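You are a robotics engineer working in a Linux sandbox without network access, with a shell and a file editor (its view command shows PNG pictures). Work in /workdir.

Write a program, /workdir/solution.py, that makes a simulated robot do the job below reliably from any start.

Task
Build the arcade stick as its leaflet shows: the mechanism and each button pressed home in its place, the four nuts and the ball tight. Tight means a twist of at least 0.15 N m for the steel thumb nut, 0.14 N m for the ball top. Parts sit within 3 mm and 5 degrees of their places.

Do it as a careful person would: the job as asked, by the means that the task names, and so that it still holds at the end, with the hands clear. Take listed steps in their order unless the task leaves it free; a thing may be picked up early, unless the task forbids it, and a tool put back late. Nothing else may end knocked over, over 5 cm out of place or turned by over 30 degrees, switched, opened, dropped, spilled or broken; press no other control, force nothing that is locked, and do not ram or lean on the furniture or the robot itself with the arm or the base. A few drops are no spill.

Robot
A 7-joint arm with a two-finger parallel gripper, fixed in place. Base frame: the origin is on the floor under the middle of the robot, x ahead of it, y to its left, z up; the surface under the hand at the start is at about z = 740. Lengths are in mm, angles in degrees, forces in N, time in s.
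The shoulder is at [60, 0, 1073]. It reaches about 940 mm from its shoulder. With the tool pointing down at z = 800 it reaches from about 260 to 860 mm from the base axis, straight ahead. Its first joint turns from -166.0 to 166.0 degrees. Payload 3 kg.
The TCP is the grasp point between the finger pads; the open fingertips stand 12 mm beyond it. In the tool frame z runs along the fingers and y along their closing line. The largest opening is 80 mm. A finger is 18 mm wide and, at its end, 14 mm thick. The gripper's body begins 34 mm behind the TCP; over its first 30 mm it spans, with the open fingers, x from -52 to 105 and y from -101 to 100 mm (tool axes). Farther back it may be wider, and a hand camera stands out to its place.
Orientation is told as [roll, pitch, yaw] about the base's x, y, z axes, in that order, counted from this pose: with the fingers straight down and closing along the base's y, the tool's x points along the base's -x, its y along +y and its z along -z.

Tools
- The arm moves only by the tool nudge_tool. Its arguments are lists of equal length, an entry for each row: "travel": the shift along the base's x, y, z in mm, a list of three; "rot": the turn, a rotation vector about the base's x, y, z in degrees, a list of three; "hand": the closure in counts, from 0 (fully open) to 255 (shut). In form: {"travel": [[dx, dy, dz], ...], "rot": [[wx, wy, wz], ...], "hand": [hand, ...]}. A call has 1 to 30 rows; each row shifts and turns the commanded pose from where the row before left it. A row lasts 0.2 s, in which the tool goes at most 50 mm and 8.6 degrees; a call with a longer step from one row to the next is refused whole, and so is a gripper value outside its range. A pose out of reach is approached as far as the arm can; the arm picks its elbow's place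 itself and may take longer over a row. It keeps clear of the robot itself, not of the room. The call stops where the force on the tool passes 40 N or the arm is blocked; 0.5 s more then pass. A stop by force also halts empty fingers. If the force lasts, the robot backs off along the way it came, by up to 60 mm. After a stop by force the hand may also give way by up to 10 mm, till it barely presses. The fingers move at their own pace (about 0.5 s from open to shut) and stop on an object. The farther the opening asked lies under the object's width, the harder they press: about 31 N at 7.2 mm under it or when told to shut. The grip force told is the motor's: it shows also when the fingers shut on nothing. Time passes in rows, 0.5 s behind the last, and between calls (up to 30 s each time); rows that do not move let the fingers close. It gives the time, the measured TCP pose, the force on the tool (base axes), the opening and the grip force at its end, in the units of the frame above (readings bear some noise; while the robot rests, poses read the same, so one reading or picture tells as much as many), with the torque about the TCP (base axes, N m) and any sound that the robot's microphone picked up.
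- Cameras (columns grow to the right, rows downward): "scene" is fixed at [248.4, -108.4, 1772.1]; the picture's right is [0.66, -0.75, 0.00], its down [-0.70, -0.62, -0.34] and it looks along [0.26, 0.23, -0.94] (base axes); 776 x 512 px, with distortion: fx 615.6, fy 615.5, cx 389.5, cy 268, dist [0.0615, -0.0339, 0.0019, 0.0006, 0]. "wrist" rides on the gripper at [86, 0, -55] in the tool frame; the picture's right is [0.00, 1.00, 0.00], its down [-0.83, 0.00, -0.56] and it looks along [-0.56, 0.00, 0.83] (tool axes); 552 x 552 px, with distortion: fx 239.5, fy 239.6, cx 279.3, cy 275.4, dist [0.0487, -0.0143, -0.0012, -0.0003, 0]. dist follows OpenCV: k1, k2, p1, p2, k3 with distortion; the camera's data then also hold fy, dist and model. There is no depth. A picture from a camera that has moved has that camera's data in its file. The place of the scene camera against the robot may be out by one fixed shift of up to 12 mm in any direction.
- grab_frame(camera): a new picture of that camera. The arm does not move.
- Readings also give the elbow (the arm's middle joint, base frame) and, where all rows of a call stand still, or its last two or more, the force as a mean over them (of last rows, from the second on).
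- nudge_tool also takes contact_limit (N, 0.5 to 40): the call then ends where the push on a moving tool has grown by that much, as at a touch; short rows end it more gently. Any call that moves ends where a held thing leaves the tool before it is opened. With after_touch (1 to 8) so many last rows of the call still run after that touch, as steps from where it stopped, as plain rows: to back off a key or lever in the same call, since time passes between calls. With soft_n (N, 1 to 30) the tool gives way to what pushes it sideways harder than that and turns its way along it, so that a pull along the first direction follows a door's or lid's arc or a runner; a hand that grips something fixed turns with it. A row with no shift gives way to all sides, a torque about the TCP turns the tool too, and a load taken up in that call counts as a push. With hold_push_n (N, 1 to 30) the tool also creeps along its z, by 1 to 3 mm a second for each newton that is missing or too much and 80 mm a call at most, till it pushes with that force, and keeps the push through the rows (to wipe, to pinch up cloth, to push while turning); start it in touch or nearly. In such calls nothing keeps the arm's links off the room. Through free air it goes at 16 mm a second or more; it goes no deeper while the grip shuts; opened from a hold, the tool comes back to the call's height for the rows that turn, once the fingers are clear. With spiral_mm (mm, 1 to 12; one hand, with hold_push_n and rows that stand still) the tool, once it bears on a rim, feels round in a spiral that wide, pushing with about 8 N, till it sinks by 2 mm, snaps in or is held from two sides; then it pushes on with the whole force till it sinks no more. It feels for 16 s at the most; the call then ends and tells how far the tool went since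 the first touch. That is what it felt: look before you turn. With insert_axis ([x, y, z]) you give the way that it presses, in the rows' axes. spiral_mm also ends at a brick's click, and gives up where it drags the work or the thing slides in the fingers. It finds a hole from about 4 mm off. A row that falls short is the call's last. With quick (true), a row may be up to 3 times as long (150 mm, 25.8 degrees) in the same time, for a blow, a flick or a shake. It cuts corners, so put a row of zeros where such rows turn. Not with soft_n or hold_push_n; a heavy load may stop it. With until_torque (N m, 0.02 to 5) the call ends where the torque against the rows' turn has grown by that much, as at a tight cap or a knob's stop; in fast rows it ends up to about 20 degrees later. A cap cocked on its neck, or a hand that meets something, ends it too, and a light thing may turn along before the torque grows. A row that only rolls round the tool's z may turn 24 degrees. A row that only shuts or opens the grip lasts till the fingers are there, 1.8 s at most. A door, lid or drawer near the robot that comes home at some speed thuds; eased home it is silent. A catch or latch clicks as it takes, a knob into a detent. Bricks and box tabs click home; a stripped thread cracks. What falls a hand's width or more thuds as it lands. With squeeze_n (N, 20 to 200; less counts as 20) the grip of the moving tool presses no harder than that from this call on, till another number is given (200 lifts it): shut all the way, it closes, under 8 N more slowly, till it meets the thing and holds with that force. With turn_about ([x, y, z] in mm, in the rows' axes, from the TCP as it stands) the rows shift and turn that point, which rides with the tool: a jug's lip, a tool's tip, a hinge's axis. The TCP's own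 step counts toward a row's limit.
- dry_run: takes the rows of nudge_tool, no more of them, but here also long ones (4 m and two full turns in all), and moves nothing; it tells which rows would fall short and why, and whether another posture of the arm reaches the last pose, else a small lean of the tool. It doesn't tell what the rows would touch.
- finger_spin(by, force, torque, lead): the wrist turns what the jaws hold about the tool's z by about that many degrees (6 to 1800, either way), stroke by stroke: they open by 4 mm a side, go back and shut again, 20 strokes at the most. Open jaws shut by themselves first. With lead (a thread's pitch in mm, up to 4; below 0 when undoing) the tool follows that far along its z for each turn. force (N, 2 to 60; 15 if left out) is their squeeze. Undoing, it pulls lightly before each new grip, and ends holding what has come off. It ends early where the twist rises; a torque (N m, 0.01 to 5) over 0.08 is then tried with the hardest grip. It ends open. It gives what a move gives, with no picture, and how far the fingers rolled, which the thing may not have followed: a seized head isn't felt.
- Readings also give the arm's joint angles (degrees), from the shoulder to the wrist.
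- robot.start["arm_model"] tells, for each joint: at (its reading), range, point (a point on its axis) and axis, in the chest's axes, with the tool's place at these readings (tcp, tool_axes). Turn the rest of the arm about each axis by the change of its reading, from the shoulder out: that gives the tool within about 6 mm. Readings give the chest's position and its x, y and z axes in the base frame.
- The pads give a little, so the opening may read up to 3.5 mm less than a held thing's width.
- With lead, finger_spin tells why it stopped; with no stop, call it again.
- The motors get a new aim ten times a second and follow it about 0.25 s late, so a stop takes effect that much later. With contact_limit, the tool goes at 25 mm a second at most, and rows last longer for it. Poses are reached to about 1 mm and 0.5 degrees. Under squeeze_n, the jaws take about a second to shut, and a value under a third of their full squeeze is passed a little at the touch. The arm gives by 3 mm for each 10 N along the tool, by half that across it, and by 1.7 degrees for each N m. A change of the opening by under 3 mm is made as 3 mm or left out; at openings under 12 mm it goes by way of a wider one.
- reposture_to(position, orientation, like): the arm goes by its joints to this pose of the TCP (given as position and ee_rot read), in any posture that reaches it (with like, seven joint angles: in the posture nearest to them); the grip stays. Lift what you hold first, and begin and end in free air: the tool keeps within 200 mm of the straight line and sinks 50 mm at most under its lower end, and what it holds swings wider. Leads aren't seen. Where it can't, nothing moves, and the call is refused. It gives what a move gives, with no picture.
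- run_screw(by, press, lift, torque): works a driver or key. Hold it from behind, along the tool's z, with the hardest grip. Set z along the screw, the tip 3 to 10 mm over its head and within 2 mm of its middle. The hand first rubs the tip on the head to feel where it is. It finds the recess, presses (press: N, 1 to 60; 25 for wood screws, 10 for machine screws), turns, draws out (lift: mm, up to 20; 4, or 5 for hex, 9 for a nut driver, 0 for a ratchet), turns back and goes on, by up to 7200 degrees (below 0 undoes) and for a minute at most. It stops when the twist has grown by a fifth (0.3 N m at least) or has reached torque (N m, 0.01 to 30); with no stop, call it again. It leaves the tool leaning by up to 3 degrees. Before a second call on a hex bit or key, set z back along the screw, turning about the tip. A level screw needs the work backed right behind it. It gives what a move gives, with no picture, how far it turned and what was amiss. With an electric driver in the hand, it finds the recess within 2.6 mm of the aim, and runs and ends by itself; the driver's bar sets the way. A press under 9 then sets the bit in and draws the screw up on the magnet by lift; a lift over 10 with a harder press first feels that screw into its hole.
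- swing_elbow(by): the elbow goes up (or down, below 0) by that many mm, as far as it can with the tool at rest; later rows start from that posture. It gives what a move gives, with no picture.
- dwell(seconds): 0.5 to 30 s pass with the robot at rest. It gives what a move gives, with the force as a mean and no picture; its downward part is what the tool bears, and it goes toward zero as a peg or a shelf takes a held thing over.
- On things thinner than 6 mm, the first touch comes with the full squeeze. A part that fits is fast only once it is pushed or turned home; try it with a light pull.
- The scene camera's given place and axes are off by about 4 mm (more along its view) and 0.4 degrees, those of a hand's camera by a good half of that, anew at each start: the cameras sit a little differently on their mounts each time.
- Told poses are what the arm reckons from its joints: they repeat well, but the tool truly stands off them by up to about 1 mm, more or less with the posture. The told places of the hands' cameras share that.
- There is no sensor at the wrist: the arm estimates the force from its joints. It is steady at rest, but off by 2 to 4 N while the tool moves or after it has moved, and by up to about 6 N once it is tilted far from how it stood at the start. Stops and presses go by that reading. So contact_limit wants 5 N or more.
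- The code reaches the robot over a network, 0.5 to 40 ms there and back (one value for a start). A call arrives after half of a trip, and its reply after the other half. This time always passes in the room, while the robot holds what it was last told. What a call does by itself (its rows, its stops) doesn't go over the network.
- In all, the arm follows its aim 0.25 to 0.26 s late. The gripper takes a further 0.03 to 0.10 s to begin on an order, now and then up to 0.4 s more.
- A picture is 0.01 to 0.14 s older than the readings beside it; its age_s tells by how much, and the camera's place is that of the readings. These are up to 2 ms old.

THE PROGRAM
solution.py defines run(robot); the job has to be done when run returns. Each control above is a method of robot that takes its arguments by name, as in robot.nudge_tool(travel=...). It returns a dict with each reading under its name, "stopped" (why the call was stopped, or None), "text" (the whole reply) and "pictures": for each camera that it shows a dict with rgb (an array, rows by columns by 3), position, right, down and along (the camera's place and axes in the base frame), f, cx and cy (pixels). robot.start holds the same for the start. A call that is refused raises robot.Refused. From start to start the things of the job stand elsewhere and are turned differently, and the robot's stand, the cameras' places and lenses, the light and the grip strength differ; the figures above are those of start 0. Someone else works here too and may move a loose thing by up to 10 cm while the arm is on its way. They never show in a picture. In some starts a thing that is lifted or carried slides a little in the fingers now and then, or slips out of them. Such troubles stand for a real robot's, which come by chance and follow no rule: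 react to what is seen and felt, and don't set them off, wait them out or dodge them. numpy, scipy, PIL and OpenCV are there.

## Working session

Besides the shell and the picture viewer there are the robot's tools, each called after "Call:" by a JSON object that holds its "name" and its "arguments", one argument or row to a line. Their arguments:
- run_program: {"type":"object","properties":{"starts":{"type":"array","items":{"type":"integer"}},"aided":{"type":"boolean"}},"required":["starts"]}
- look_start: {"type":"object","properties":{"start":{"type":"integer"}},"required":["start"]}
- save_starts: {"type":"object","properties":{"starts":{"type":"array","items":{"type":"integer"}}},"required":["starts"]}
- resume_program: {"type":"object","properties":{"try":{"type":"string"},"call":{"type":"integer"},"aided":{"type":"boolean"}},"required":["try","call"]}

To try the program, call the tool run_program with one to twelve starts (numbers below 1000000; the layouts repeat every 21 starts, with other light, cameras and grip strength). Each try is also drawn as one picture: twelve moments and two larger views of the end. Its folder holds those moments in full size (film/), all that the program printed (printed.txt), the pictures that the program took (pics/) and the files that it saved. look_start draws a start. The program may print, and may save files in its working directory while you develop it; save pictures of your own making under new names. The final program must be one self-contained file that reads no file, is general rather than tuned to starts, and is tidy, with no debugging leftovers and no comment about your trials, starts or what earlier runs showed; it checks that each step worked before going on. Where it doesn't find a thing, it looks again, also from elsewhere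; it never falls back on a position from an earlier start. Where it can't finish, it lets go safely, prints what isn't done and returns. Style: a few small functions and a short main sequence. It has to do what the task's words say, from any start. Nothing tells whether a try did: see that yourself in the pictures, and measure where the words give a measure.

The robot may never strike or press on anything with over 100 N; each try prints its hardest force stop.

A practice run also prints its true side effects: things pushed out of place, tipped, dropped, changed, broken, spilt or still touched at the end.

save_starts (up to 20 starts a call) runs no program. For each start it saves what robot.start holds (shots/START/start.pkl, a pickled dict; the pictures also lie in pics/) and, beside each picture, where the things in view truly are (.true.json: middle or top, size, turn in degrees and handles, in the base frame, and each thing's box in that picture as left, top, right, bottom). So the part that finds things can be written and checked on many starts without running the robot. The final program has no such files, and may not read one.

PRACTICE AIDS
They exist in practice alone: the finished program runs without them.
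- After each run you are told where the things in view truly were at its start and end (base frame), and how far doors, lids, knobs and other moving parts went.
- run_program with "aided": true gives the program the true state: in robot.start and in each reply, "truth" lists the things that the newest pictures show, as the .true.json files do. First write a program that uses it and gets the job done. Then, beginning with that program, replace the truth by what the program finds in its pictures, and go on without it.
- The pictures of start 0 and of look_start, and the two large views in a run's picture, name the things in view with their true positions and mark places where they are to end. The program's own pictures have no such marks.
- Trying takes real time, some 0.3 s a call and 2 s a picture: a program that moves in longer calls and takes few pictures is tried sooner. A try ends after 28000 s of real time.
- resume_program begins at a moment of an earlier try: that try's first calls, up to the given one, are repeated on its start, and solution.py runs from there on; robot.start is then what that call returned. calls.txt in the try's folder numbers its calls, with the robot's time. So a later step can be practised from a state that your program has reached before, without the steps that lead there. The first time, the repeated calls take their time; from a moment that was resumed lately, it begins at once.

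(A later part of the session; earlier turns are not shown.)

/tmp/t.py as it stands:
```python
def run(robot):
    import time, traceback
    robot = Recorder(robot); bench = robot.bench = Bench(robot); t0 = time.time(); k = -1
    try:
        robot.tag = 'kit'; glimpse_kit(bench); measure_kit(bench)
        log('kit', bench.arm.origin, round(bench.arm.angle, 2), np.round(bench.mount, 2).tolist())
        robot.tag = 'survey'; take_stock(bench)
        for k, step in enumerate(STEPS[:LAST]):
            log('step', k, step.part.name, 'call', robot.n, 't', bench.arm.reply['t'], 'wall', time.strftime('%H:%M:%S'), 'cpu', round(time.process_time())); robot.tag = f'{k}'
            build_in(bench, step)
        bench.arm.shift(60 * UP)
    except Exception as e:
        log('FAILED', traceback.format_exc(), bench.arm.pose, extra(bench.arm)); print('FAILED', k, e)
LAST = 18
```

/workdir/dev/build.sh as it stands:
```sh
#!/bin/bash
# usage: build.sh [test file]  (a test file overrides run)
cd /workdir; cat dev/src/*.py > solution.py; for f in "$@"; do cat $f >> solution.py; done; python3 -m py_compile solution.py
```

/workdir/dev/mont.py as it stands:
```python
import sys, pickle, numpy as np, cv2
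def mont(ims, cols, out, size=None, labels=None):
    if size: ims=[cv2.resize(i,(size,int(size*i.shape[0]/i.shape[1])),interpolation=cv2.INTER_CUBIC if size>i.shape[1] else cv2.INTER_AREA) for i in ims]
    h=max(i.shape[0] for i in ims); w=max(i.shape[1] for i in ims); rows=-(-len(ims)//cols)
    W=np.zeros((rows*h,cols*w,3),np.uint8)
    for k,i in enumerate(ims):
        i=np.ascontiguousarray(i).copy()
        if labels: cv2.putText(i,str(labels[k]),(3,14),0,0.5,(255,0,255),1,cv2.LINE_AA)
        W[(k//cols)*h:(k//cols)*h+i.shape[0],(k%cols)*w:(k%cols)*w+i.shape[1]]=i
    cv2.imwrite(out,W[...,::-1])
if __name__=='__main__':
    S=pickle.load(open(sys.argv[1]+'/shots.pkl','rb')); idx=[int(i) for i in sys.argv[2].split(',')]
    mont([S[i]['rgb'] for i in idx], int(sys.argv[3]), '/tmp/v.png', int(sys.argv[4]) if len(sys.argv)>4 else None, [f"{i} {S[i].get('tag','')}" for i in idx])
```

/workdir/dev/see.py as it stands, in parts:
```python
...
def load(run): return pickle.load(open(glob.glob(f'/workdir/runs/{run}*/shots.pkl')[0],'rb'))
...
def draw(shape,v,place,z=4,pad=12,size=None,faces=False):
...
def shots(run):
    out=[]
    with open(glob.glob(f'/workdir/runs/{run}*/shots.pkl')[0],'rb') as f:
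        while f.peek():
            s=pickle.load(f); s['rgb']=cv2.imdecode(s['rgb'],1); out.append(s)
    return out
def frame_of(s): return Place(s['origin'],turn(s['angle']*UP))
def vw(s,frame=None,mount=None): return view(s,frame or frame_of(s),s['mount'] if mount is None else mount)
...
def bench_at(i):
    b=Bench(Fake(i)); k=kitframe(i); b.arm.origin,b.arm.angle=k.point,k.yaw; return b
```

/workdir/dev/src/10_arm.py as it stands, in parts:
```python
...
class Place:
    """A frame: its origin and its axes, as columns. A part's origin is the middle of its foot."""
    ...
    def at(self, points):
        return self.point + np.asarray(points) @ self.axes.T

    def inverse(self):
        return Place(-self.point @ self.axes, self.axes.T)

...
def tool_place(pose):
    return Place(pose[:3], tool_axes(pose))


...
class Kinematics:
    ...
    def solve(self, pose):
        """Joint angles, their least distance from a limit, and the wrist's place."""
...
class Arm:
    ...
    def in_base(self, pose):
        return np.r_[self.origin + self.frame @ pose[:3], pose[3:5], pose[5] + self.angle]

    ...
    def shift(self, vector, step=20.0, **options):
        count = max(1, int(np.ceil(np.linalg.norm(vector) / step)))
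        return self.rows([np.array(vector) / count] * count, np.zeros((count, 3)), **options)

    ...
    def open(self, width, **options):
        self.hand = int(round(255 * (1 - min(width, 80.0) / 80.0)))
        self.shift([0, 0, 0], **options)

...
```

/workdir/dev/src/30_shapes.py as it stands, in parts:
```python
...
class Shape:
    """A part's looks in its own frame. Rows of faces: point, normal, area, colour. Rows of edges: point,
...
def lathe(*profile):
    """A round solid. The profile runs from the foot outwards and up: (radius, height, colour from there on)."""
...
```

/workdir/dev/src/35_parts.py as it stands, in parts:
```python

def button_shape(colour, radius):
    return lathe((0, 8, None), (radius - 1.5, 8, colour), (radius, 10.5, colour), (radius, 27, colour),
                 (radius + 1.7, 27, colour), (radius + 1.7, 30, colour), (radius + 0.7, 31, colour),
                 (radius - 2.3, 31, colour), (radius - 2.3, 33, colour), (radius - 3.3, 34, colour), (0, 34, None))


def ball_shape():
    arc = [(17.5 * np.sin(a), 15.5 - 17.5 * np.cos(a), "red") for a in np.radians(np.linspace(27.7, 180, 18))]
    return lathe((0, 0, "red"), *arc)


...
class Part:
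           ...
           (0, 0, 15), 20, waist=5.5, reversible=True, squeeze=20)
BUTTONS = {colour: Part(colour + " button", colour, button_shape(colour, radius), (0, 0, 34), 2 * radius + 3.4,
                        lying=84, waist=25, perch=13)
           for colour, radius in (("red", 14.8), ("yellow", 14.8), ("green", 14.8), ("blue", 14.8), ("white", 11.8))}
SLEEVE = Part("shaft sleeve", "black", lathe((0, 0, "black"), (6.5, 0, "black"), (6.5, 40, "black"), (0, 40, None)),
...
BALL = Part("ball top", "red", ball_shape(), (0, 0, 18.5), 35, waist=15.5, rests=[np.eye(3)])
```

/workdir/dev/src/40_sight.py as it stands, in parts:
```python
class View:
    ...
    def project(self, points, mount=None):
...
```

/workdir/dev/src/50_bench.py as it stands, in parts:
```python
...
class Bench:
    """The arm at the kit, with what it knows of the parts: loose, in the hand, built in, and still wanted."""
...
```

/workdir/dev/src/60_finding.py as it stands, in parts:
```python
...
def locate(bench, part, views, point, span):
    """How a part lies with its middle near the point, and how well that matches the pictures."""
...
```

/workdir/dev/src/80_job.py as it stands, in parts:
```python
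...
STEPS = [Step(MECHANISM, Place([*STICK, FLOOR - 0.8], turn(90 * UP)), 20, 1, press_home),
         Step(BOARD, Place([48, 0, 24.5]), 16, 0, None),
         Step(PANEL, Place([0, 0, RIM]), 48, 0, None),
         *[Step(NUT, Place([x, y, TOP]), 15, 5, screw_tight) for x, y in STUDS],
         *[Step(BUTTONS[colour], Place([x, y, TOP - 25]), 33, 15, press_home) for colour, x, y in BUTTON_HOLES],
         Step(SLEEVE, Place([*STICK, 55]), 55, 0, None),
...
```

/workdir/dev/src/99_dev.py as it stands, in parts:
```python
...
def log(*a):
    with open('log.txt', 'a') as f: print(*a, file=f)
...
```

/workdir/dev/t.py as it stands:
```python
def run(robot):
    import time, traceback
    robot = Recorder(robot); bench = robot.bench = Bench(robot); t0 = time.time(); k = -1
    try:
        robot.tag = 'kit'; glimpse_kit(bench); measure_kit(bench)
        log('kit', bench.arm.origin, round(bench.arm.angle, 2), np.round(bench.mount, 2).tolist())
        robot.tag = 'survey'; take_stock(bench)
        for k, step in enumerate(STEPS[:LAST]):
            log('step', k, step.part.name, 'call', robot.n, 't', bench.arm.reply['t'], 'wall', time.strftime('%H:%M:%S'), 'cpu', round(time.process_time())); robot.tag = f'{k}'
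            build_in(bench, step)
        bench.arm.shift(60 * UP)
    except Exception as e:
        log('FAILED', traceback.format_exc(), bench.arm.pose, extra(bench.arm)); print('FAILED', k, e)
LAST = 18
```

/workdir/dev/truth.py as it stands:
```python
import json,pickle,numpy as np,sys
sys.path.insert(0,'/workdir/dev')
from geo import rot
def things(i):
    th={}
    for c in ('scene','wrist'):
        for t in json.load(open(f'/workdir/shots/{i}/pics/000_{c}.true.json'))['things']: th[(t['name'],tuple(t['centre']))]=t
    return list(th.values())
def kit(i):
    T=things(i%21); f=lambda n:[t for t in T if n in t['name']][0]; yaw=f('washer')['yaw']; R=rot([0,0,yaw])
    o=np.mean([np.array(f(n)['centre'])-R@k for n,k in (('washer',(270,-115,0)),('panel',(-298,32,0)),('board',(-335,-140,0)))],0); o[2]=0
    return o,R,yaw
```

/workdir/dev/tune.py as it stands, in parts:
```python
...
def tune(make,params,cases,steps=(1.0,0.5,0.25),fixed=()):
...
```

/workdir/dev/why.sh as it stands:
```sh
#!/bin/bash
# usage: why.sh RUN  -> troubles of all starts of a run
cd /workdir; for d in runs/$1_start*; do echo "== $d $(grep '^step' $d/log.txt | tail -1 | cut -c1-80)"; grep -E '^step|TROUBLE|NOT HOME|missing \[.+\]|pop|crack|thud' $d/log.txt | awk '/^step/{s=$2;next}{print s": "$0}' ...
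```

View /tmp/v.png

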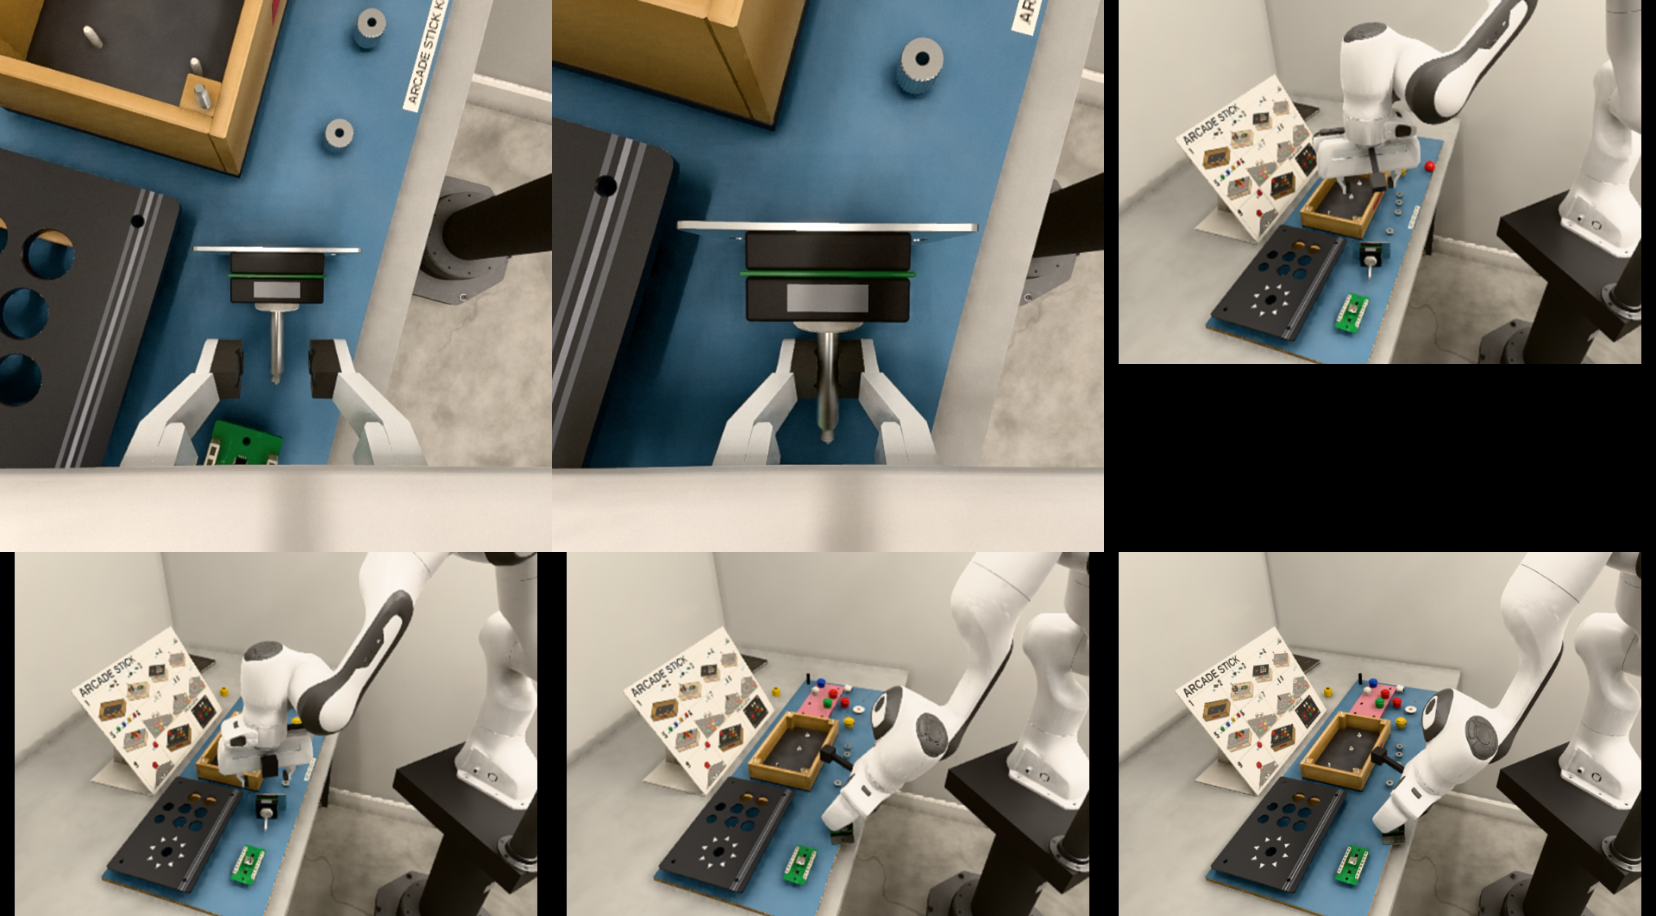

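```bash
cd /workdir
python3 - <<'E'
import glob,re,collections,numpy as np
D=collections.defaultdict(list)
for f in sorted(glob.glob('runs/025_*/log.txt')):
    part=None
    for l in open(f):
        m=re.match(r'step \d+ (.*) call',l)
        if m: part=m.group(1)
        m=re.match(r'\s+(examine [a-z ]+?|poised|taken|held|at seat) ([\d.]+) ',l)
        if m: D[(part.split()[-1] if 'white' not in part else 'white',m.group(1).split()[0])].append(float(m.group(2)))
for k in sorted(D): v=np.sort(D[k]); print(k,len(v),v[:7],'med',np.median(v))
E
grep -h -B1 SLID runs/025_*/log.txt | grep held | cut -c1-110; grep -h 'push' runs/025_*/log.txt | grep -c snap;  grep -h 'push' runs/025_*/log.txt | grep -v snap | cut -c1-120; sed -n '24,27p' runs/025_start5/calls.log | cut -c1-200; grep -h '^4[0-3] ' runs/025_start5/calls.log | cut -c1-200
```

```text
('board', 'at') 6 [0.68 0.69 0.7  0.73 0.74 0.77] med 0.715
('board', 'examine') 6 [0.84 0.84 0.85 0.85 0.86 0.87] med 0.85
('board', 'held') 6 [0.64 0.69 0.71 0.77 0.8  0.8 ] med 0.74
('board', 'poised') 6 [0.49 0.64 0.64 0.67 0.75 0.78] med 0.655
('board', 'taken') 6 [0.51 0.68 0.73 0.8  0.8  0.81] med 0.765
('button', 'at') 23 [0.65 0.73 0.73 0.75 0.75 0.75 0.75] med 0.78
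('button', 'examine') 33 [0.74 0.76 0.78 0.78 0.78 0.79 0.79] med 0.84
('button', 'held') 28 [0.48 0.56 0.71 0.72 0.73 0.76 0.76] med 0.81
('button', 'poised') 33 [0.22 0.22 0.24 0.25 0.26 0.49 0.66] med 0.72
('button', 'taken') 28 [0.22 0.53 0.56 0.61 0.69 0.73 0.75] med 0.8
('mechanism', 'at') 6 [0.84 0.85 0.86 0.87 0.87 0.88] med 0.865
('mechanism', 'examine') 20 [0.71 0.72 0.72 0.73 0.73 0.74 0.74] med 0.76
('mechanism', 'held') 15 [0.68 0.69 0.72 0.72 0.73 0.73 0.74] med 0.74
('mechanism', 'poised') 20 [0.61 0.63 0.66 0.66 0.75 0.75 0.76] med 0.785
('mechanism', 'taken') 16 [0.51 0.61 0.64 0.66 0.67 0.68 0.7 ] med 0.72
('nut', 'at') 23 [0.31 0.83 0.9  0.95 0.95 0.95 0.95] med 0.96
('nut', 'examine') 36 [0.71 0.75 0.77 0.9  0.92 0.93 0.96] med 0.99
('nut', 'held') 27 [0.36 0.48 0.48 0.58 0.65 0.7  0.92] med 0.93
('nut', 'poised') 36 [0.01 0.02 0.02 0.02 0.11 0.11 0.12] med 0.93
('nut', 'taken') 27 [0.36 0.46 0.47 0.47 0.48 0.49 0.49] med 0.52
('panel', 'at') 6 [0.81 0.82 0.82 0.83 0.84 0.87] med 0.825
('panel', 'examine') 6 [0.86 0.86 0.87 0.87 0.87 0.87] med 0.87
('panel', 'held') 6 [0.78 0.78 0.79 0.79 0.8  0.81] med 0.79
('panel', 'poised') 6 [0.66 0.68 0.71 0.73 0.75 0.75] med 0.72
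('panel', 'taken') 6 [0.76 0.78 0.78 0.78 0.8  0.83] med 0.78
('sleeve', 'at') 3 [0.72 0.72 0.73] med 0.72
('sleeve', 'examine') 9 [0.61 0.62 0.65 0.65 0.66 0.66 0.89] med 0.66
('sleeve', 'held') 3 [0.91 0.97 0.98] med 0.97
('sleeve', 'poised') 3 [0.93 0.96 0.99] med 0.96
('sleeve', 'taken') 3 [0.98 0.98 0.98] med 0.98
('top', 'at') 2 [0.97 0.97] med 0.97
('top', 'examine') 2 [0.93 0.98] med 0.9550000000000001
('top', 'held') 2 [0.93 0.96] med 0.9450000000000001
('top', 'poised') 2 [0.89 0.94] med 0.915
('top', 'taken') 2 [0.91 0.92] med 0.915
('washer', 'at') 1 [0.8] med 0.8
('washer', 'examine') 1 [1.02] med 1.02
('washer', 'held') 1 [0.83] med 0.83
('washer', 'poised') 1 [0.86] med 0.86
('washer', 'taken') 1 [0.85] med 0.85
('white', 'at') 6 [0.77 0.77 0.77 0.77 0.78 0.8 ] med 0.77
('white', 'examine') 9 [0.86 0.87 0.88 0.88 0.89 0.91 0.91] med 0.89
('white', 'held') 9 [0.62 0.76 0.78 0.8  0.81 0.82 0.82] med 0.81
('white', 'poised') 9 [0.68 0.73 0.74 0.78 0.78 0.79 0.82] med 0.78
('white', 'taken') 9 [0.42 0.66 0.71 0.74 0.75 0.78 0.85] med 0.75
   held 0.69 [ 2.4 -0.7  1.3] [0.1 1.5 0.2] w 8.4 true [-1.  -0.5 -1.6] T3/0
   held 0.68 [ 1.1 -0.1  0.8] [ 1.1  2.6 -1. ] w 8.4 true [-1.1 -0.4 -0.4] T3/0
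   held 0.73 [-1.3 -0.2  0.2] [ 0.1  1.2 -0. ] w 8.7 true [ 0.  -0.2 -0.4] T0/0
   held 0.77 [ 1.6 -0.4 -0.4] [ 0.3 -2.  -0.1] w 15.2 true [ 0.7 -0.3 -0.4] T0/0
   held 0.91 [-1.2  1.   0.3] [0.2 4.7 0.1] w 31.6 true [ 0.  -0.  -0.6] T0/0
   held 0.85 [-0.6 -0.1 -0.3] [0.1 7.  0.1] w 31.9 true [0.1 0.1 0.1] T0/0
   held 0.62 [ 5.2 -0.7 -2.7] [-0.1  1.1 -0.9] w 25.4 
   held 0.8 [-0.8  0.2 -0.5] [-0.1  4.4  0.1] w 26.0 
   held 0.96 [ 1.6  0.2 -0.8] [ 0.  -0.6  0.4] w 32.5 true [-0.8  0.   0.5] T5/0
   held 0.77 [2.3 0.6 0.3] [-1.1  1.4 -0.6] w 8.4 true [-2.  -0.3 -2.2] T2/0
   held 0.72 [-0.3 -0.3  0.5] [0.3 2.  0.1] w 8.6 true [-0.   1.  -0.3] T0/0
   held 0.78 [ 0.8  0.1 -1. ] [-0.   4.3  0.1] w 31.7 true [-1.6  0.8 -0.4] T1/0
   held 0.72 [-3.   0.7  1.5] [-0.4  0.3  1.9] w 31.7 true [ 3.1 -0.8  7. ] T85/96
   held 0.8 [ 1.2  0.5 -0.6] [-0.3 -0.7 -0.2] w 31.1 true [-1.   0.6  0.1] T0/0
   held 0.87 [-0.6  0.2 -0.4] [-0.1  4.6  0.2] w 31.3 true [-1.7  0.9 -1. ] T1/0
   held 0.82 [-1.1  0.4  0.4] [-0.1  5.5  0. ] w 25.4 
   held 0.77 [-0.9 -0.7  0.6] [-1.5 -0.7  0.8] w 8.1 true [-0.4  1.2 -1. ] T1/0
   held 0.58 [-0.7  0.   0.5] [ 0.4 12.1 -0.3] w 18.8 true [ 0.8 -0.9 -0.4] T1/0
   held 0.74 [ 1.2 -1.1  2. ] [ 1.4  2.  -0.9] w 8.4 true [ 0.7  0.3 -0.6] T4/0
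   held 0.74 [0.2 0.1 0.2] [-0.   2.7 -0.3] w 8.8 true [ 0.1 -0.1 -0.2] T1/0
   held 0.81 [0.5 0.3 1.7] [-2.4  0.3 -0.3] w 49.8 true [ 1.3 -0.1  1.2] T2/0
   held 0.65 [-1.9 -0.3  0.4] [ 0.  12.4 -0. ] w 19.2 true [-0.1 -0.2 -0.6] T0/0
   held 0.84 [-3.6 -0.2  2.6] [ 0.2  0.9 -0.9] w 31.4 true [0.5 0.5 0.2] T96/96
   held 0.56 [ 3.2  0.4 -1.3] [0.  0.7 0.3] w 31.7 true [ 0.3  0.6 -1.4] T3/0
   held 0.78 [0.6 0.1 1.9] [ 0.  -2.1  0.7] w 25.4 
   held 0.76 [-1.2  0.1  2.6] [ 0.1  2.7 -0.1] w 25.2 
   held 0.77 [ 1.7 -0.5  0.2] [0.3 0.2 0.5] w 8.4 true [ 0.2 -0.7 -0.7] T1/0
34
   push [-70.2  -4.2  82.4] [1.2, -0.9, 8.8] the tool went since the first touch: [-0.7, -0.3, -0.4]
   push [-69.1  -5.1  81. ] [-1.7, 3.9, 6.3] the tool went since the first touch: [0.5, -0.7, -0.7]
   push [  8.5 -32.6  83.9] [0.3, 1.1, 0.2] the tool went since the first touch: [-0.5, -4.0, -8.3] | stopped in row 8: 
   push [ 44.1 -19.9  99.7] [-1.5, -0.5, 21.3] 
   push [ 44.  -19.4  99.3] [-2.3, -4.2, 30.7] 
   push [-70.8  -5.3  81.5] [5.8, 1.6, 6.4] the tool went since the first touch: [-0.8, -0.4, -0.6]
38 89.5 repos 0  [-186.9 -123.8  122.8] [-0.1, 0.0, 161.6] w 80.0 F [-0.2 -2.   0.6] M [0.01, -0.16, -0.25] 
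40 91.6 nudge 1 {'squeeze_n': 200} [-187.  -123.7  122.8] [-0.1, 0.0, 161.6] w 28.7 F [-0.3 -2.3  0.6] M [0.02, -0.17, -0.25] 
41 97.2 nudge 18  [-192.3 -164.   123. ] [0.4, -31.9, 38.9] w 28.7 F [-1.8 -1.1  0.4] M [-0.24, -0.11, 0.06] 
42 98.2 nudge 1  [-192.8 -163.3   87.7] [-0.2, -32.2, 39.4] w 28.7 F [-1.6 -2.9  0.3] M [-0.1, -0.31, 0.04] 
40 91.6 nudge 1 {'squeeze_n': 200} [-187.  -123.7  122.8] [-0.1, 0.0, 161.6] w 28.7 F [-0.3 -2.3  0.6] M [0.02, -0.17, -0.25] 
41 97.2 nudge 18  [-192.3 -164.   123. ] [0.4, -31.9, 38.9] w 28.7 F [-1.8 -1.1  0.4] M [-0.24, -0.11, 0.06] 
42 98.2 nudge 1  [-192.8 -163.3   87.7] [-0.2, -32.2, 39.4] w 28.7 F [-1.6 -2.9  0.3] M [-0.1, -0.31, 0.04] 
```

```bash
cd /workdir; cat > /tmp/e1.py <<'E'
def run(robot):
    b = Bench(robot); a = b.arm; a.origin, a.angle = np.array([400, 498, 740.]), -44.75; a.hand = 163
    print(a.pose, a.reply['joint angles'], a.kinematics.solve(a.in_base(np.array([-192.6,-163.7,32.7,0,-32,83.9]))))
    print(robot.dry_run(travel=[[0,0,-20]]*3, rot=[[0,0,0]]*3, hand=[163]*3)['text'][:600])
    a.shift([0,0,-45], step=5); print(a.reply['text'])
E
dev/build.sh /tmp/e1.py
```

```text
(no output)
```

Call:
{"name": "resume_program", "arguments": {
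  "try": "025_start5",
  "call": 43
}}

```text
start 5: the program ran to its end; ended at 100 s after 2 calls; force stops 0; side effects: none; picture: runs/026_start5/film.png
truly, at the start (base frame, mm): encoder board middle [64.0, 636.0, 769.0], turned -45.0 degrees; control panel middle [211.0, 732.0, 777.0], turned -45.0 degrees; shaft sleeve middle [720.0, 177.0, 760.0], turned 62.0 degrees; dust washer middle [509.0, 226.0, 764.0], turned -45.0 degrees; joystick mechanism middle [159.0, 527.0, 775.0], turned -142.0 degrees; ball top middle [600.0, 83.0, 767.0], turned -82.0 degrees; steel thumb nut middle [238.0, 455.0, 756.0], turned -45.0 degrees; steel thumb nut middle [277.0, 416.0, 756.0], turned -45.0 degrees; steel thumb nut middle [317.0, 376.0, 756.0], turned -45.0 degrees; steel thumb nut middle [356.0, 337.0, 756.0], turned -45.0 degrees; arcade button middle [580.0, 233.0, 766.0], turned 119.0 degrees; arcade button middle [443.0, 629.0, 768.0], turned 143.0 degrees; arcade button middle [715.0, 265.0, 770.0], turned -45.0 degrees; arcade button middle [578.0, 309.0, 770.0], turned -45.0 degrees; arcade button middle [624.0, 356.0, 770.0], turned -45.0 degrees; arcade button middle [451.0, 313.0, 768.0], turned -169.0 degrees
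truly, at the end (base frame, mm): encoder board middle [64.0, 636.0, 769.0], turned -45.0 degrees; control panel middle [211.0, 732.0, 777.0], turned -45.0 degrees; shaft sleeve middle [720.0, 177.0, 760.0], turned 62.0 degrees; dust washer middle [509.0, 226.0, 764.0], turned -45.0 degrees; joystick mechanism middle [159.0, 527.0, 775.0], turned -142.0 degrees; ball top middle [600.0, 83.0, 767.0], turned -82.0 degrees; steel thumb nut middle [238.0, 455.0, 756.0], turned -45.0 degrees; steel thumb nut middle [277.0, 416.0, 756.0], turned -45.0 degrees; steel thumb nut middle [317.0, 376.0, 756.0], turned -45.0 degrees; steel thumb nut middle [356.0, 337.0, 756.0], turned -45.0 degrees; arcade button middle [580.0, 233.0, 766.0], turned 119.0 degrees; arcade button middle [443.0, 629.0, 768.0], turned 143.0 degrees; arcade button middle [715.0, 265.0, 770.0], turned -45.0 degrees; arcade button middle [578.0, 309.0, 770.0], turned -45.0 degrees; arcade button middle [624.0, 356.0, 770.0], turned -45.0 degrees; arcade button middle [451.0, 313.0, 768.0], turned -169.0 degrees
[-192.8 -163.1   87.9   -0.2  -32.2   84. ] [124.6, 28.5, -46.8, 135.7, -72.6, 2.6, 118.4] (array([132.8,  44.3, -45.9, 140.7, -11.4, -11.7,  73.2]), np.float64(21.25991860133257), array([ 99.3, 369.1, 934.7]))
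would fall short: row 2, 3 (row 2: the arm would meet the robot's body; short by 16.0 mm and 0.0 degrees; another posture of the arm reaches the last pose)
t: 100.0
position: [148.5, 516.9, 803.4]
ee_rot: [-0.3, -32.2, 39.4]
contact_force: [-2.6, -1.8, 0.7]
moment: [-0.03, -0.19, 0.24]
width: 28.7
finger_force: 0.1
joint angles: [130.7, 37.8, -52.9, 134.9, -67.9, -5.1, 119.6]
elbow: [-41.8, 220.0, 1292.1]
out of reach, approached as far as the arm can: row 6 (row 6: the arm would meet the robot's body; short by 4.0 mm and 0.0 degrees)
joints allow a turn about the tool's z of: [0.0, -340.0]
chest position: [-0.1, 0.0, 1072.9]
chest axes: [[1.0, 0.0, 0.0], [0.0, 1.0, 0.0], [0.0, 0.0, 1.0]]
```

```bash
cd /workdir; cat dev/tune.py; python3 - <<'E'
exec(open('dev/see.py').read())
P={p.name:p for p in [s.part for s in STEPS]}
ims=[]
for r in ('025_start20','025_start4'):
    S=shots(r)
    for s in S:
        if s['held'] and 'button' in s['held'][0]:
            pl=tool_place(s['pose'])@Place(*s['held'][1:]); v=vw(s)
            ims.append((r,s['call'],s['held'][0],round(pl.tilt),draw(P[s['held'][0]].shape,v,pl,size=330,pad=14)))
print([i[:4] for i in ims])
sel=[i[4] for i in ims if i[3]>20][:4]+[i[4] for i in ims if i[3]<20][1:17:2]
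cv2.imwrite('/tmp/v.png',np.vstack([np.hstack([cv2.resize(x,(330,330)) for x in sel[k:k+4]]) for k in (0,4,8)])[...,::-1])
E
```

```text
"""tune(make, params, cases): cases = [(views, place, slack)]; coordinate search on the sharp edge agreement"""
def agree(shape,views,place):
    tot=[]
    for v in views:
        e=shape.edges_from(v.eye(place),500)
        if not len(e): continue
        P=place.at(e[:,:3]); f,n,c=v.find_edges(P,e[:,3:6]@place.axes.T,1.2); px,_,sc=v.across(P,e[:,3:6]@place.axes.T)
        d=((f-px)*n).sum(1)/sc
        tot.append(np.nanmean(c*np.exp(-0.5*(d/0.45)**2)))
    return np.mean(tot)
def tune(make,params,cases,steps=(1.0,0.5,0.25),fixed=()):
    params=dict(params); places=[c[1] for c in cases]
    for st in steps:
        sh=make(**params); places=[fit(sh,c[0],p,c[2],(1.5,1.0))[0] if any(c[2]) else p for c,p in zip(cases,places)]
        score=lambda q:(lambda sh:np.mean([agree(sh,c[0],p) for c,p in zip(cases,places)]))(make(**q))
        best=score(params)
        for k in params:
            if k in fixed: continue
            base=params[k]
            for d in (st,-st,2*st,-2*st):
                s=score({**params,k:base+d})
                if s>best+1e-4: best=s; params[k]=base+d
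        print(round(best,3),{k:round(v,2) for k,v in params.items()})
    return params,places
[('025_start20', 466, 'green button', 84), ('025_start20', 470, 'green button', 0), ('025_start20', 495, 'green button', 0), ('025_start20', 499, 'green button', 0), ('025_start20', 541, 'red button', 180), ('025_start20', 545, 'red button', 96), ('025_start20', 577, 'red button', 84), ('025_start20', 581, 'red button', 0), ('025_start20', 610, 'red button', 0), ('025_start20', 614, 'red button', 0), ('025_start20', 661, 'yellow button', 0), ('025_start20', 665, 'yellow button', 0), ('025_start20', 701, 'red button', 0), ('025_start20', 705, 'red button', 0), ('025_start20', 741, 'yellow button', 0), ('025_start20', 745, 'yellow button', 0), ('025_start20', 785, 'blue button', 0), ('025_start20', 789, 'blue button', 0), ('025_start20', 827, 'white button', 0), ('025_start20', 831, 'white button', 0), ('025_start20', 860, 'white button', 84), ('025_start20', 864, 'white button', 0), ('025_start20', 888, 'white button', 0), ('025_start20', 892, 'white button', 0), ('025_start4', 472, 'green button', 0), ('025_start4', 476, 'green button', 0), ('025_start4', 511, 'red button', 0), ('025_start4', 515, 'red button', 0), ('025_start4', 547, 'yellow button', 0), ('025_start4', 551, 'yellow button', 0), ('025_start4', 576, 'yellow button', 0), ('025_start4', 580, 'yellow button', 0), ('025_start4', 609, 'red button', 0), ('025_start4', 613, 'red button', 0), ('025_start4', 653, 'yellow button', 180), ('025_start4', 657, 'yellow button', 96), ('025_start4', 680, 'yellow button', 84), ('025_start4', 685, 'yellow button', 0), ('025_start4', 711, 'yellow button', 0), ('025_start4', 715, 'yellow button', 0), ('025_start4', 750, 'blue button', 0), ('025_start4', 754, 'blue button', 0), ('025_start4',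 793, 'white button', 84), ('025_start4', 798, 'white button', 0), ('025_start4', 826, 'white button', 0), ('025_start4', 830, 'white button', 0), ('025_start4', 869, 'white button', 0), ('025_start4', 873, 'white button', 0)]
```

View /tmp/v.png

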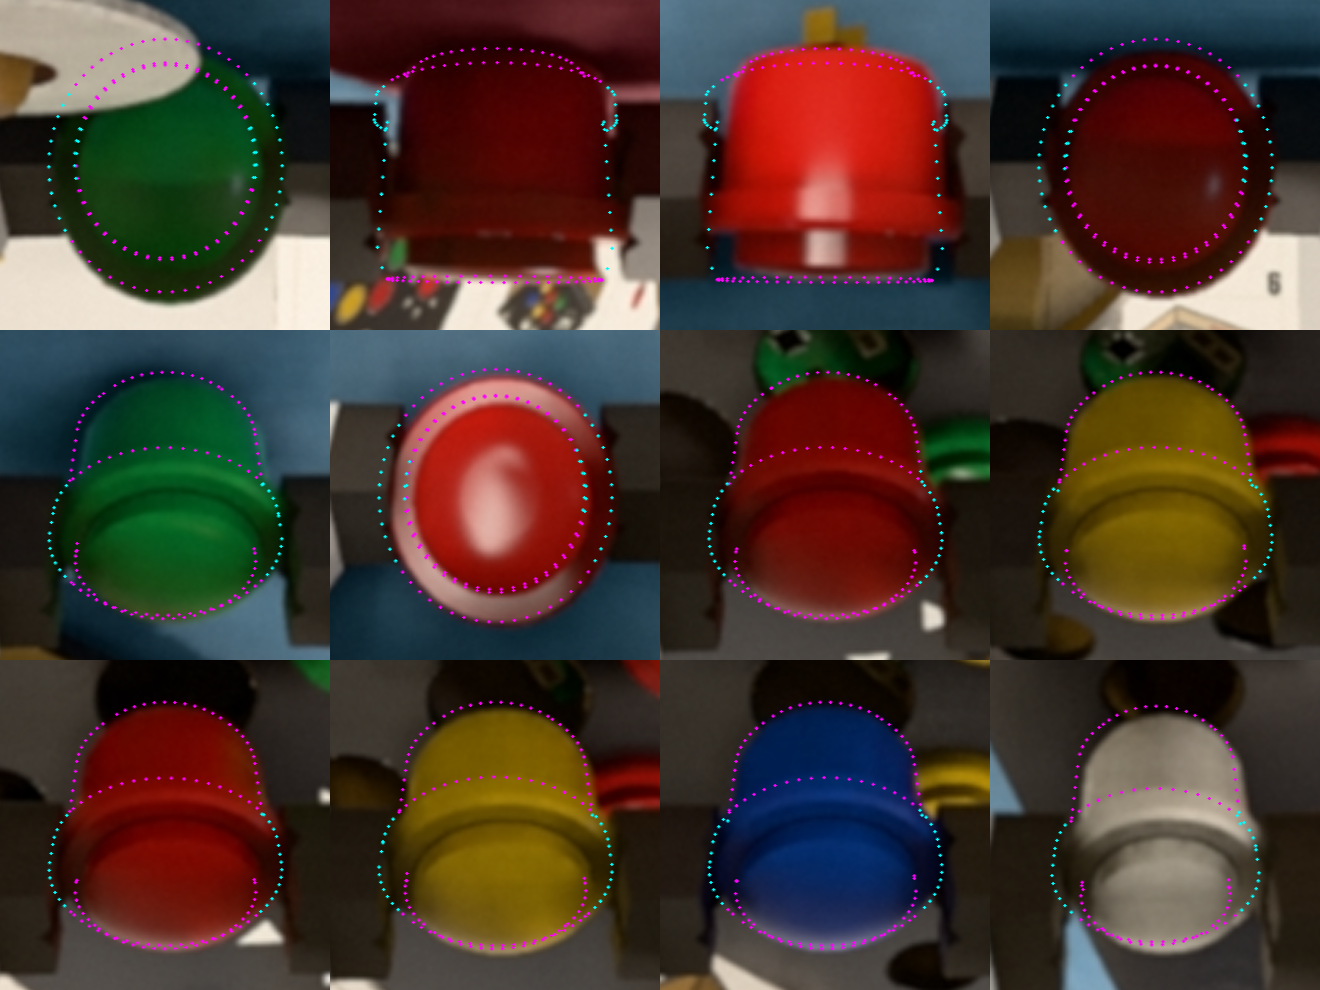

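```bash
cd /workdir; cat > dev/data.py <<'E'
"""takes(run): for each grip: part, place, the shots that belong to it (exec after see.py)"""
P={s.part.name:s.part for s in STEPS}
def takes(run):
    S=shots(run); out=[]
    for i,s in enumerate(S):
        if s['held'] and not S[i-1]['held']:
            part=P[s['held'][0]]; c=[Place(p,a) for n,p,a in S[i-1]['loose'] if n==part.name]
            place=min(c,key=lambda p:np.linalg.norm(p.point-s['pose'][:3])); n=4 if part is BALL else 2
            j=i+1
            while j<len(S) and S[j]['held']: j+=1
            out.append(dict(run=run,part=part,place=place,exam=S[i-1-n:i-1],poised=S[i-1],taken=s,held=S[i+1:j],after=S[j:j+2]))
    return out
def runs(n): return [d.split('/')[-1]+'/..' [:0] for d in sorted(glob.glob(f'/workdir/runs/{n}_start*'))]
def true_of(s,point):
    f=frame_of(s); T=[(np.linalg.norm(f.inverse().at(t['centre'])-point),t) for t in s['truth'] or []]
    d,t=min(T,key=lambda x:x[0]) if T else (99,None)
    return (f.inverse().at(t['centre']),t['tilt']) if d<15 else None
E
sed -i "s#runs/{run}\*/shots.pkl')\[0\],'rb') as f#runs/{run}/shots.pkl')[0],'rb') as f#" dev/see.py
grep -A7 '^step 8' runs/025_start20/log.txt | cut -c1-170
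cat > /tmp/b.py <<'E'
exec(open('dev/see.py').read()); exec(open('dev/data.py').read()); exec(open('dev/tune.py').read())
def make(colour,z0,ch,rb,zf,rf,zt,c2,rp,zp,c3):
    return lathe((0,z0,None),(rb-ch,z0,colour),(rb,z0+1.5*ch,colour),(rb,zf,colour),(rf,zf,colour),(rf,zt-c2,colour),(rf-c2,zt,colour),(rp,zt,colour),(rp,zp-c3,colour),(rp-c3,zp,colour),(0,zp,None))
T=[t for r in runs('025') for t in takes(r) if 'button' in t['part'].name]
for white in (0,1):
    TT=[t for t in T if (t['part'].colour=='white')==white]
    TT=[t for t in TT if t['place'].tilt>20 and not (t['run'].endswith('20') and t['place'].tilt>170)]+[t for t in TT if t['place'].tilt<20 and t['place'].point[2]<12][:6]
    print([(t['part'].colour,round(t['place'].tilt)) for t in TT])
    cases=[([vw(s) for s in t['exam']+[t['poised']]],t['place'],(2,2,0,2,2,2)) for t in TT]
    r=11.8 if white else 14.8
    tune(lambda **k:make('red',**k),dict(z0=8,ch=1.5,rb=r-.3,zf=26,rf=r+1.6,zt=30,c2=1,rp=r-2.3,zp=34,c3=1),cases,steps=(0.5,0.5,0.25,0.25),fixed=('zp',))
E
python3 /tmp/b.py; python3 -c "
import json;print([ (t['name'],t['size']) for t in json.load(open('shots/0/pics/000_scene.true.json'))['things'] if 'size' in t][:16])"
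```

```text
step 8 red button call 522 t 1387.5 wall 20:08:09 cpu 59
  examine red button 0.78 2 [261.5  58.5  54.2] T178.8 az156 yaw0.1 [ 1.5  0.7 -7.1]
  take red button [261.4  58.6  55. ] T180.0 az156 yaw0.1 [261.4  58.6  37.8   0.  -28.  150. ]
   poised 0.72 [-0. -1.  0.]
   taken 0.69 [ 2.5  0.4 -0.1] [ 0.1  1.5 -0.6] w 31.7 true [2.1 0.2 8.3] T2/180
   set down 96 [-160.  -157.4   28.5    0.    55.9  270. ]
   held 0.72 [-3.   0.7  1.5] [-0.4  0.3  1.9] w 31.7 true [ 3.1 -0.8  7. ] T85/96
   SLID
[('green', 84), ('red', 84), ('yellow', 180), ('yellow', 84), ('red', 0), ('yellow', 0), ('yellow', 0), ('green', 0), ('red', 0), ('yellow', 0)]
0.591 {'z0': 8.5, 'ch': 1.5, 'rb': 14.5, 'zf': 26, 'rf': 16.4, 'zt': 30, 'c2': 1, 'rp': 12.5, 'zp': 34, 'c3': 0.0}
0.61 {'z0': 9.0, 'ch': 1.5, 'rb': 14.5, 'zf': 26, 'rf': 16.4, 'zt': 30, 'c2': 1, 'rp': 12.5, 'zp': 34, 'c3': -1.0}
0.62 {'z0': 9.0, 'ch': 1.25, 'rb': 14.5, 'zf': 26, 'rf': 16.4, 'zt': 30, 'c2': 1, 'rp': 12.25, 'zp': 34, 'c3': -0.75}
0.623 {'z0': 9.0, 'ch': 1.25, 'rb': 14.5, 'zf': 26, 'rf': 16.4, 'zt': 30.25, 'c2': 1.25, 'rp': 12.25, 'zp': 34, 'c3': -0.75}
[('white', 84), ('white', 84), ('white', 84), ('white', 0), ('white', 0)]
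0.588 {'z0': 8.5, 'ch': 1.5, 'rb': 11.5, 'zf': 25.5, 'rf': 13.9, 'zt': 29.5, 'c2': 1, 'rp': 9.5, 'zp': 34, 'c3': 0.5}
0.631 {'z0': 8.5, 'ch': 1.5, 'rb': 11.5, 'zf': 25.5, 'rf': 13.9, 'zt': 29.5, 'c2': 1, 'rp': 9.5, 'zp': 34, 'c3': 0.5}
0.636 {'z0': 8.5, 'ch': 1.5, 'rb': 11.5, 'zf': 25.5, 'rf': 13.9, 'zt': 29.5, 'c2': 1, 'rp': 9.25, 'zp': 34, 'c3': 0.25}
0.642 {'z0': 8.5, 'ch': 1.5, 'rb': 11.5, 'zf': 25.5, 'rf': 13.9, 'zt': 29.75, 'c2': 1, 'rp': 9.25, 'zp': 34, 'c3': 0.25}
[('encoder board', [84.0, 46.0, 13.0]), ('control panel', [272.0, 186.0, 4.0]), ('shaft sleeve', [13.0, 13.0, 40.0]), ('dust washer', [38.0, 38.0, 2.0]), ('joystick mechanism', [52.0, 90.0, 84.0]), ('ball top', [35.0, 35.0, 33.0]), ('steel thumb nut', [20.0, 20.0, 11.0]), ('steel thumb nut', [20.0, 20.0, 11.0]), ('steel thumb nut', [20.0, 20.0, 11.0]), ('steel thumb nut', [20.0, 20.0, 11.0]), ('arcade button', [33.0, 33.0, 34.0]), ('arcade button', [33.0, 33.0, 34.0]), ('arcade button', [33.0, 33.0, 34.0]), ('arcade button', [33.0, 33.0, 34.0]), ('arcade button', [33.0, 33.0, 34.0]), ('arcade button', [33.0, 33.0, 34.0])]
```

```bash
cd /workdir; python3 - <<'E'
exec(open('dev/see.py').read()); exec(open('dev/data.py').read())
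T=[t for r in ('025_start4','025_start20') for t in takes(r) if 'button' in t['part'].name and t['place'].tilt>20]
ims=[]
for t in T:
    for s in t['exam']:
        v=vw(s); c=v.project(t['place'].at([0,0,17])); M=np.array([[3,0,135-3*c[0]],[0,3,135-3*c[1]]])
        ims.append(cv2.warpAffine(v.rgb,M,(270,270),flags=cv2.INTER_CUBIC))
ims=(ims+ims)[:15]
cv2.imwrite('/tmp/v.png',np.vstack([np.hstack(ims[k:k+5]) for k in (0,5,10)])[...,::-1])
E
```

```text
(no output)
```

View /tmp/v.png

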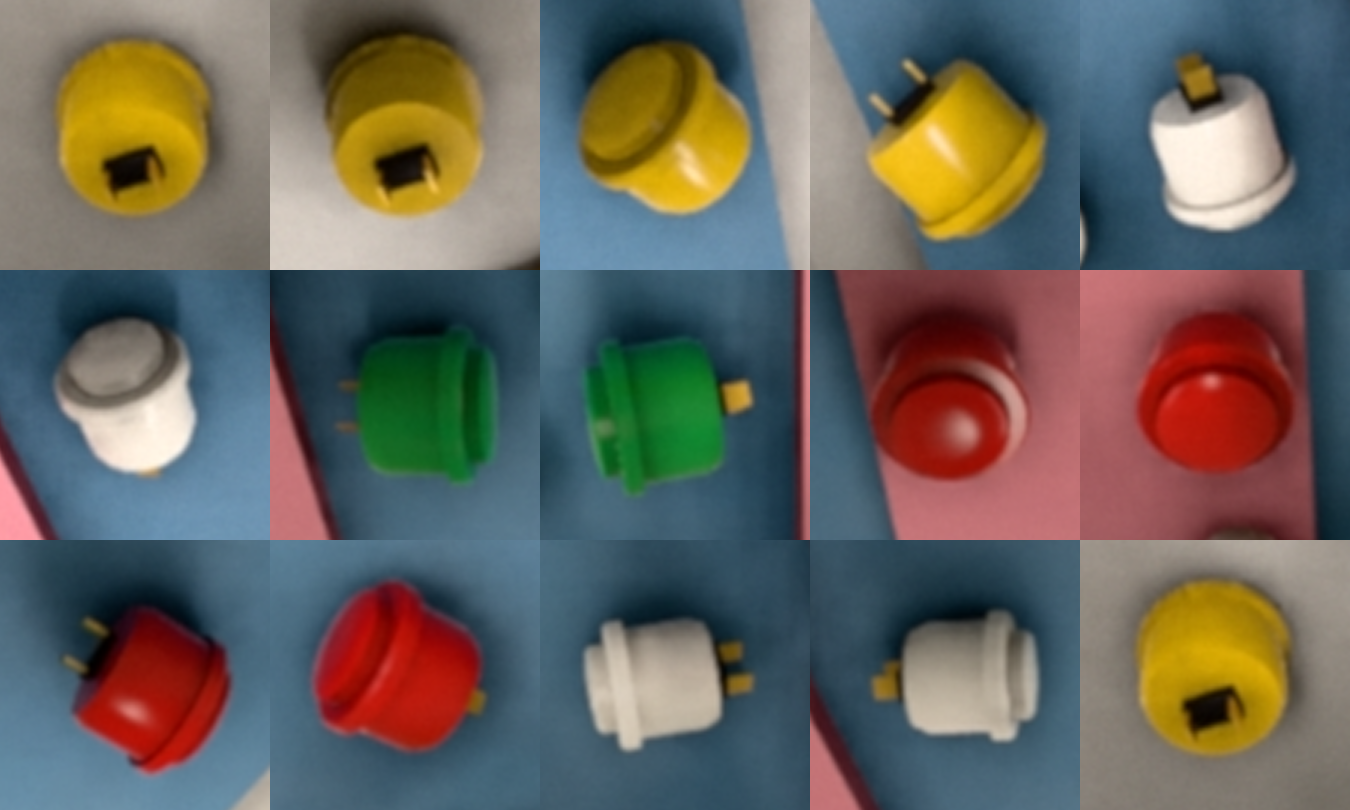

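```bash
cd /workdir; python3 - <<'E'
def sub(f, a, b):
    s=open(f).read(); assert s.count(a)==1, (f,a,s.count(a)); open(f,'w').write(s.replace(a,b))
f='dev/src/30_shapes.py'
s=open(f).read(); i,j=s.index('def button_shape'),s.index('def ball_shape')
s=s[:i]+'''def button_shape(colour, body, flange):
    switch = lathe((0, 6, "black"), (3.5, 6, None), (0, 8.5, None)).faces
    switch[:, 6] *= 8       # it alone tells the underside from the top, so it counts for more than its size
    return Shape([switch]) + lathe(
        (0, 8.5, None), (body - 1.3, 8.5, colour), (body, 10.5, colour), (body, 25.5, colour), (flange, 25.5, colour),
        (flange, 28.9, colour), (flange - 1.1, 30, colour), (body - 2.1, 30, colour), (body - 2.1, 34, colour), (0, 34, None))


'''+s[j:]
open(f,'w').write(s)
sub('dev/src/35_parts.py','''BUTTONS = {colour: Part(colour + " button", colour, button_shape(colour, radius), (0, 0, 34), 2 * radius + 3.4,
                        lying=84, waist=25, perch=13)
           for colour, radius in (("red", 14.8), ("yellow", 14.8), ("green", 14.8), ("blue", 14.8), ("white", 11.8))}''',
'''BUTTONS = {colour: Part(colour + " button", colour, button_shape(colour, body, flange), (0, 0, 34), 2 * flange,
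                        lying=84, waist=25, perch=13)
           for colours, body, flange in ((("red", "yellow", "green", "blue"), 14.5, 16.4), (["white"], 11.5, 13.8))
           for colour in colours}''')
E
cat > /tmp/b.py <<'E'
exec(open('dev/see.py').read()); exec(open('dev/data.py').read())
for r in runs('025'):
    b=bench_at(int(r.split('start')[1])); out=[]
    for t in takes(r):
        part=t['part']
        if 'button' not in part.name: continue
        V=[vw(s) for s in t['exam']]; pt=t['place'].at(part.middle); res={}
        for nm,rests in (('U',part.rests[:1]),('D',part.rests[1:2]),('L',part.rests[2:])):
            keep=part.rests; part.rests=rests; res[nm]=locate(b,part,V,pt,12)[1]; part.rests=keep
        th,m=locate(b,part,V,pt,12)
        out.append(f"{part.colour[0]}{t['place'].tilt:.0f}>{th.place.tilt:.0f} "+'/'.join(f'{100*v:.0f}' for v in res.values()))
    print(r,' | '.join(out))
E
python3 /tmp/b.py
```

```text
025_start11 
025_start16 
025_start19 g0>1 82/67/78 | r0>1 86/63/77 | y0>2 88/65/81 | r0>1 83/81/80 | y0>1 89/66/80 | b0>0 84/67/78 | w84>83 63/73/89 | w0>0 92/69/76 | w0>0 88/75/81
025_start20 g84>83 61/64/75 | g0>1 79/60/69 | r180>179 76/78/75 | r84>88 70/64/84 | r0>1 83/60/78 | y0>0 88/64/80 | r0>1 81/62/72 | y0>1 86/64/79 | b0>0 76/62/72 | w0>0 87/70/78 | w84>81 64/68/86 | w0>0 91/68/71
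025_start3 
025_start4 g0>1 78/63/70 | r0>1 78/76/73 | y0>1 87/70/78 | y0>1 85/62/77 | r0>1 79/76/74 | y180>179 61/88/77 | y84>83 69/67/89 | y0>1 84/64/78 | b0>1 80/63/71 | w84>84 63/76/91 | w0>0 91/65/73 | w0>0 88/72/78
025_start5 
025_start6 g0>1 81/67/74 | r0>1 82/79/76 | y0>0 84/59/79 | r0>1 84/77/80Traceback (most recent call last):
  File "<stdin>", line 4, in <module>
ValueError: substring not found
```

```bash
cd /workdir; cat > dev/ed.py <<'E'
def sub(f, a, b):
    f='/workdir/dev/src/'+f; s=open(f).read(); assert s.count(a)==1, (f,a,s.count(a)); open(f,'w').write(s.replace(a,b))
def between(f, a, b, new):
    f='/workdir/dev/src/'+f; s=open(f).read(); i=s.index(a); j=s.index(b,i+1) if b else len(s); open(f,'w').write(s[:i]+new+s[j:])
E
python3 - <<'E'
exec(open('/workdir/dev/ed.py').read())
between('35_parts.py','def button_shape','def ball_shape','''def button_shape(colour, body, flange):
    switch = lathe((0, 6, "black"), (3.5, 6, None), (0, 8.5, None)).faces
    switch[:, 6] *= 8       # it alone tells the underside from the top, so it counts for more than its size
    return Shape([switch]) + lathe(
        (0, 8.5, None), (body - 1.3, 8.5, colour), (body, 10.5, colour), (body, 25.5, colour), (flange, 25.5, colour),
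        (flange, 28.9, colour), (flange - 1.1, 30, colour), (body - 2.1, 30, colour), (body - 2.1, 34, colour), (0, 34, None))


''')
between('35_parts.py','BUTTONS = {','SLEEVE = ','''BUTTONS = {colour: Part(colour + " button", colour, button_shape(colour, body, flange), (0, 0, 34), 2 * flange,
                        lying=84, waist=25, perch=13)
           for colours, body, flange in ((("red", "yellow", "green", "blue"), 14.5, 16.4), (["white"], 11.5, 13.8))
           for colour in colours}
''')
E
python3 /tmp/b.py
```

```text
025_start11 
025_start16 
025_start19 g0>0 87/62/76 | r0>0 92/58/77 | y0>1 91/57/81 | r0>1 90/69/77 | y0>1 94/61/76 | b0>0 88/61/75 | w84>83 63/61/96 | w0>0 97/60/74 | w0>0 93/65/78
025_start20 g84>84 66/58/78 | g0>1 83/54/68 | r180>1 82/66/72 | r84>85 69/57/85 | r0>1 88/55/75 | y0>1 92/58/78 | r0>0 84/56/71 | y0>0 90/58/75 | b0>0 80/57/69 | w0>1 90/62/75 | w84>83 65/58/95 | w0>0 93/58/70
025_start3 
025_start4 g0>1 81/57/70 | r0>1 83/63/70 | y0>0 91/66/76 | y0>1 90/59/75 | r0>1 84/65/70 | y180>180 64/87/75 | y84>82 66/58/92 | y0>1 90/59/75 | b0>1 83/59/70 | w84>85 65/67/90 | w0>0 94/57/71 | w0>0 91/61/75
025_start5 
025_start6 g0>1 86/61/75 | r0>1 89/67/75 | y0>1 90/57/78 | r0>1 89/66/76
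```

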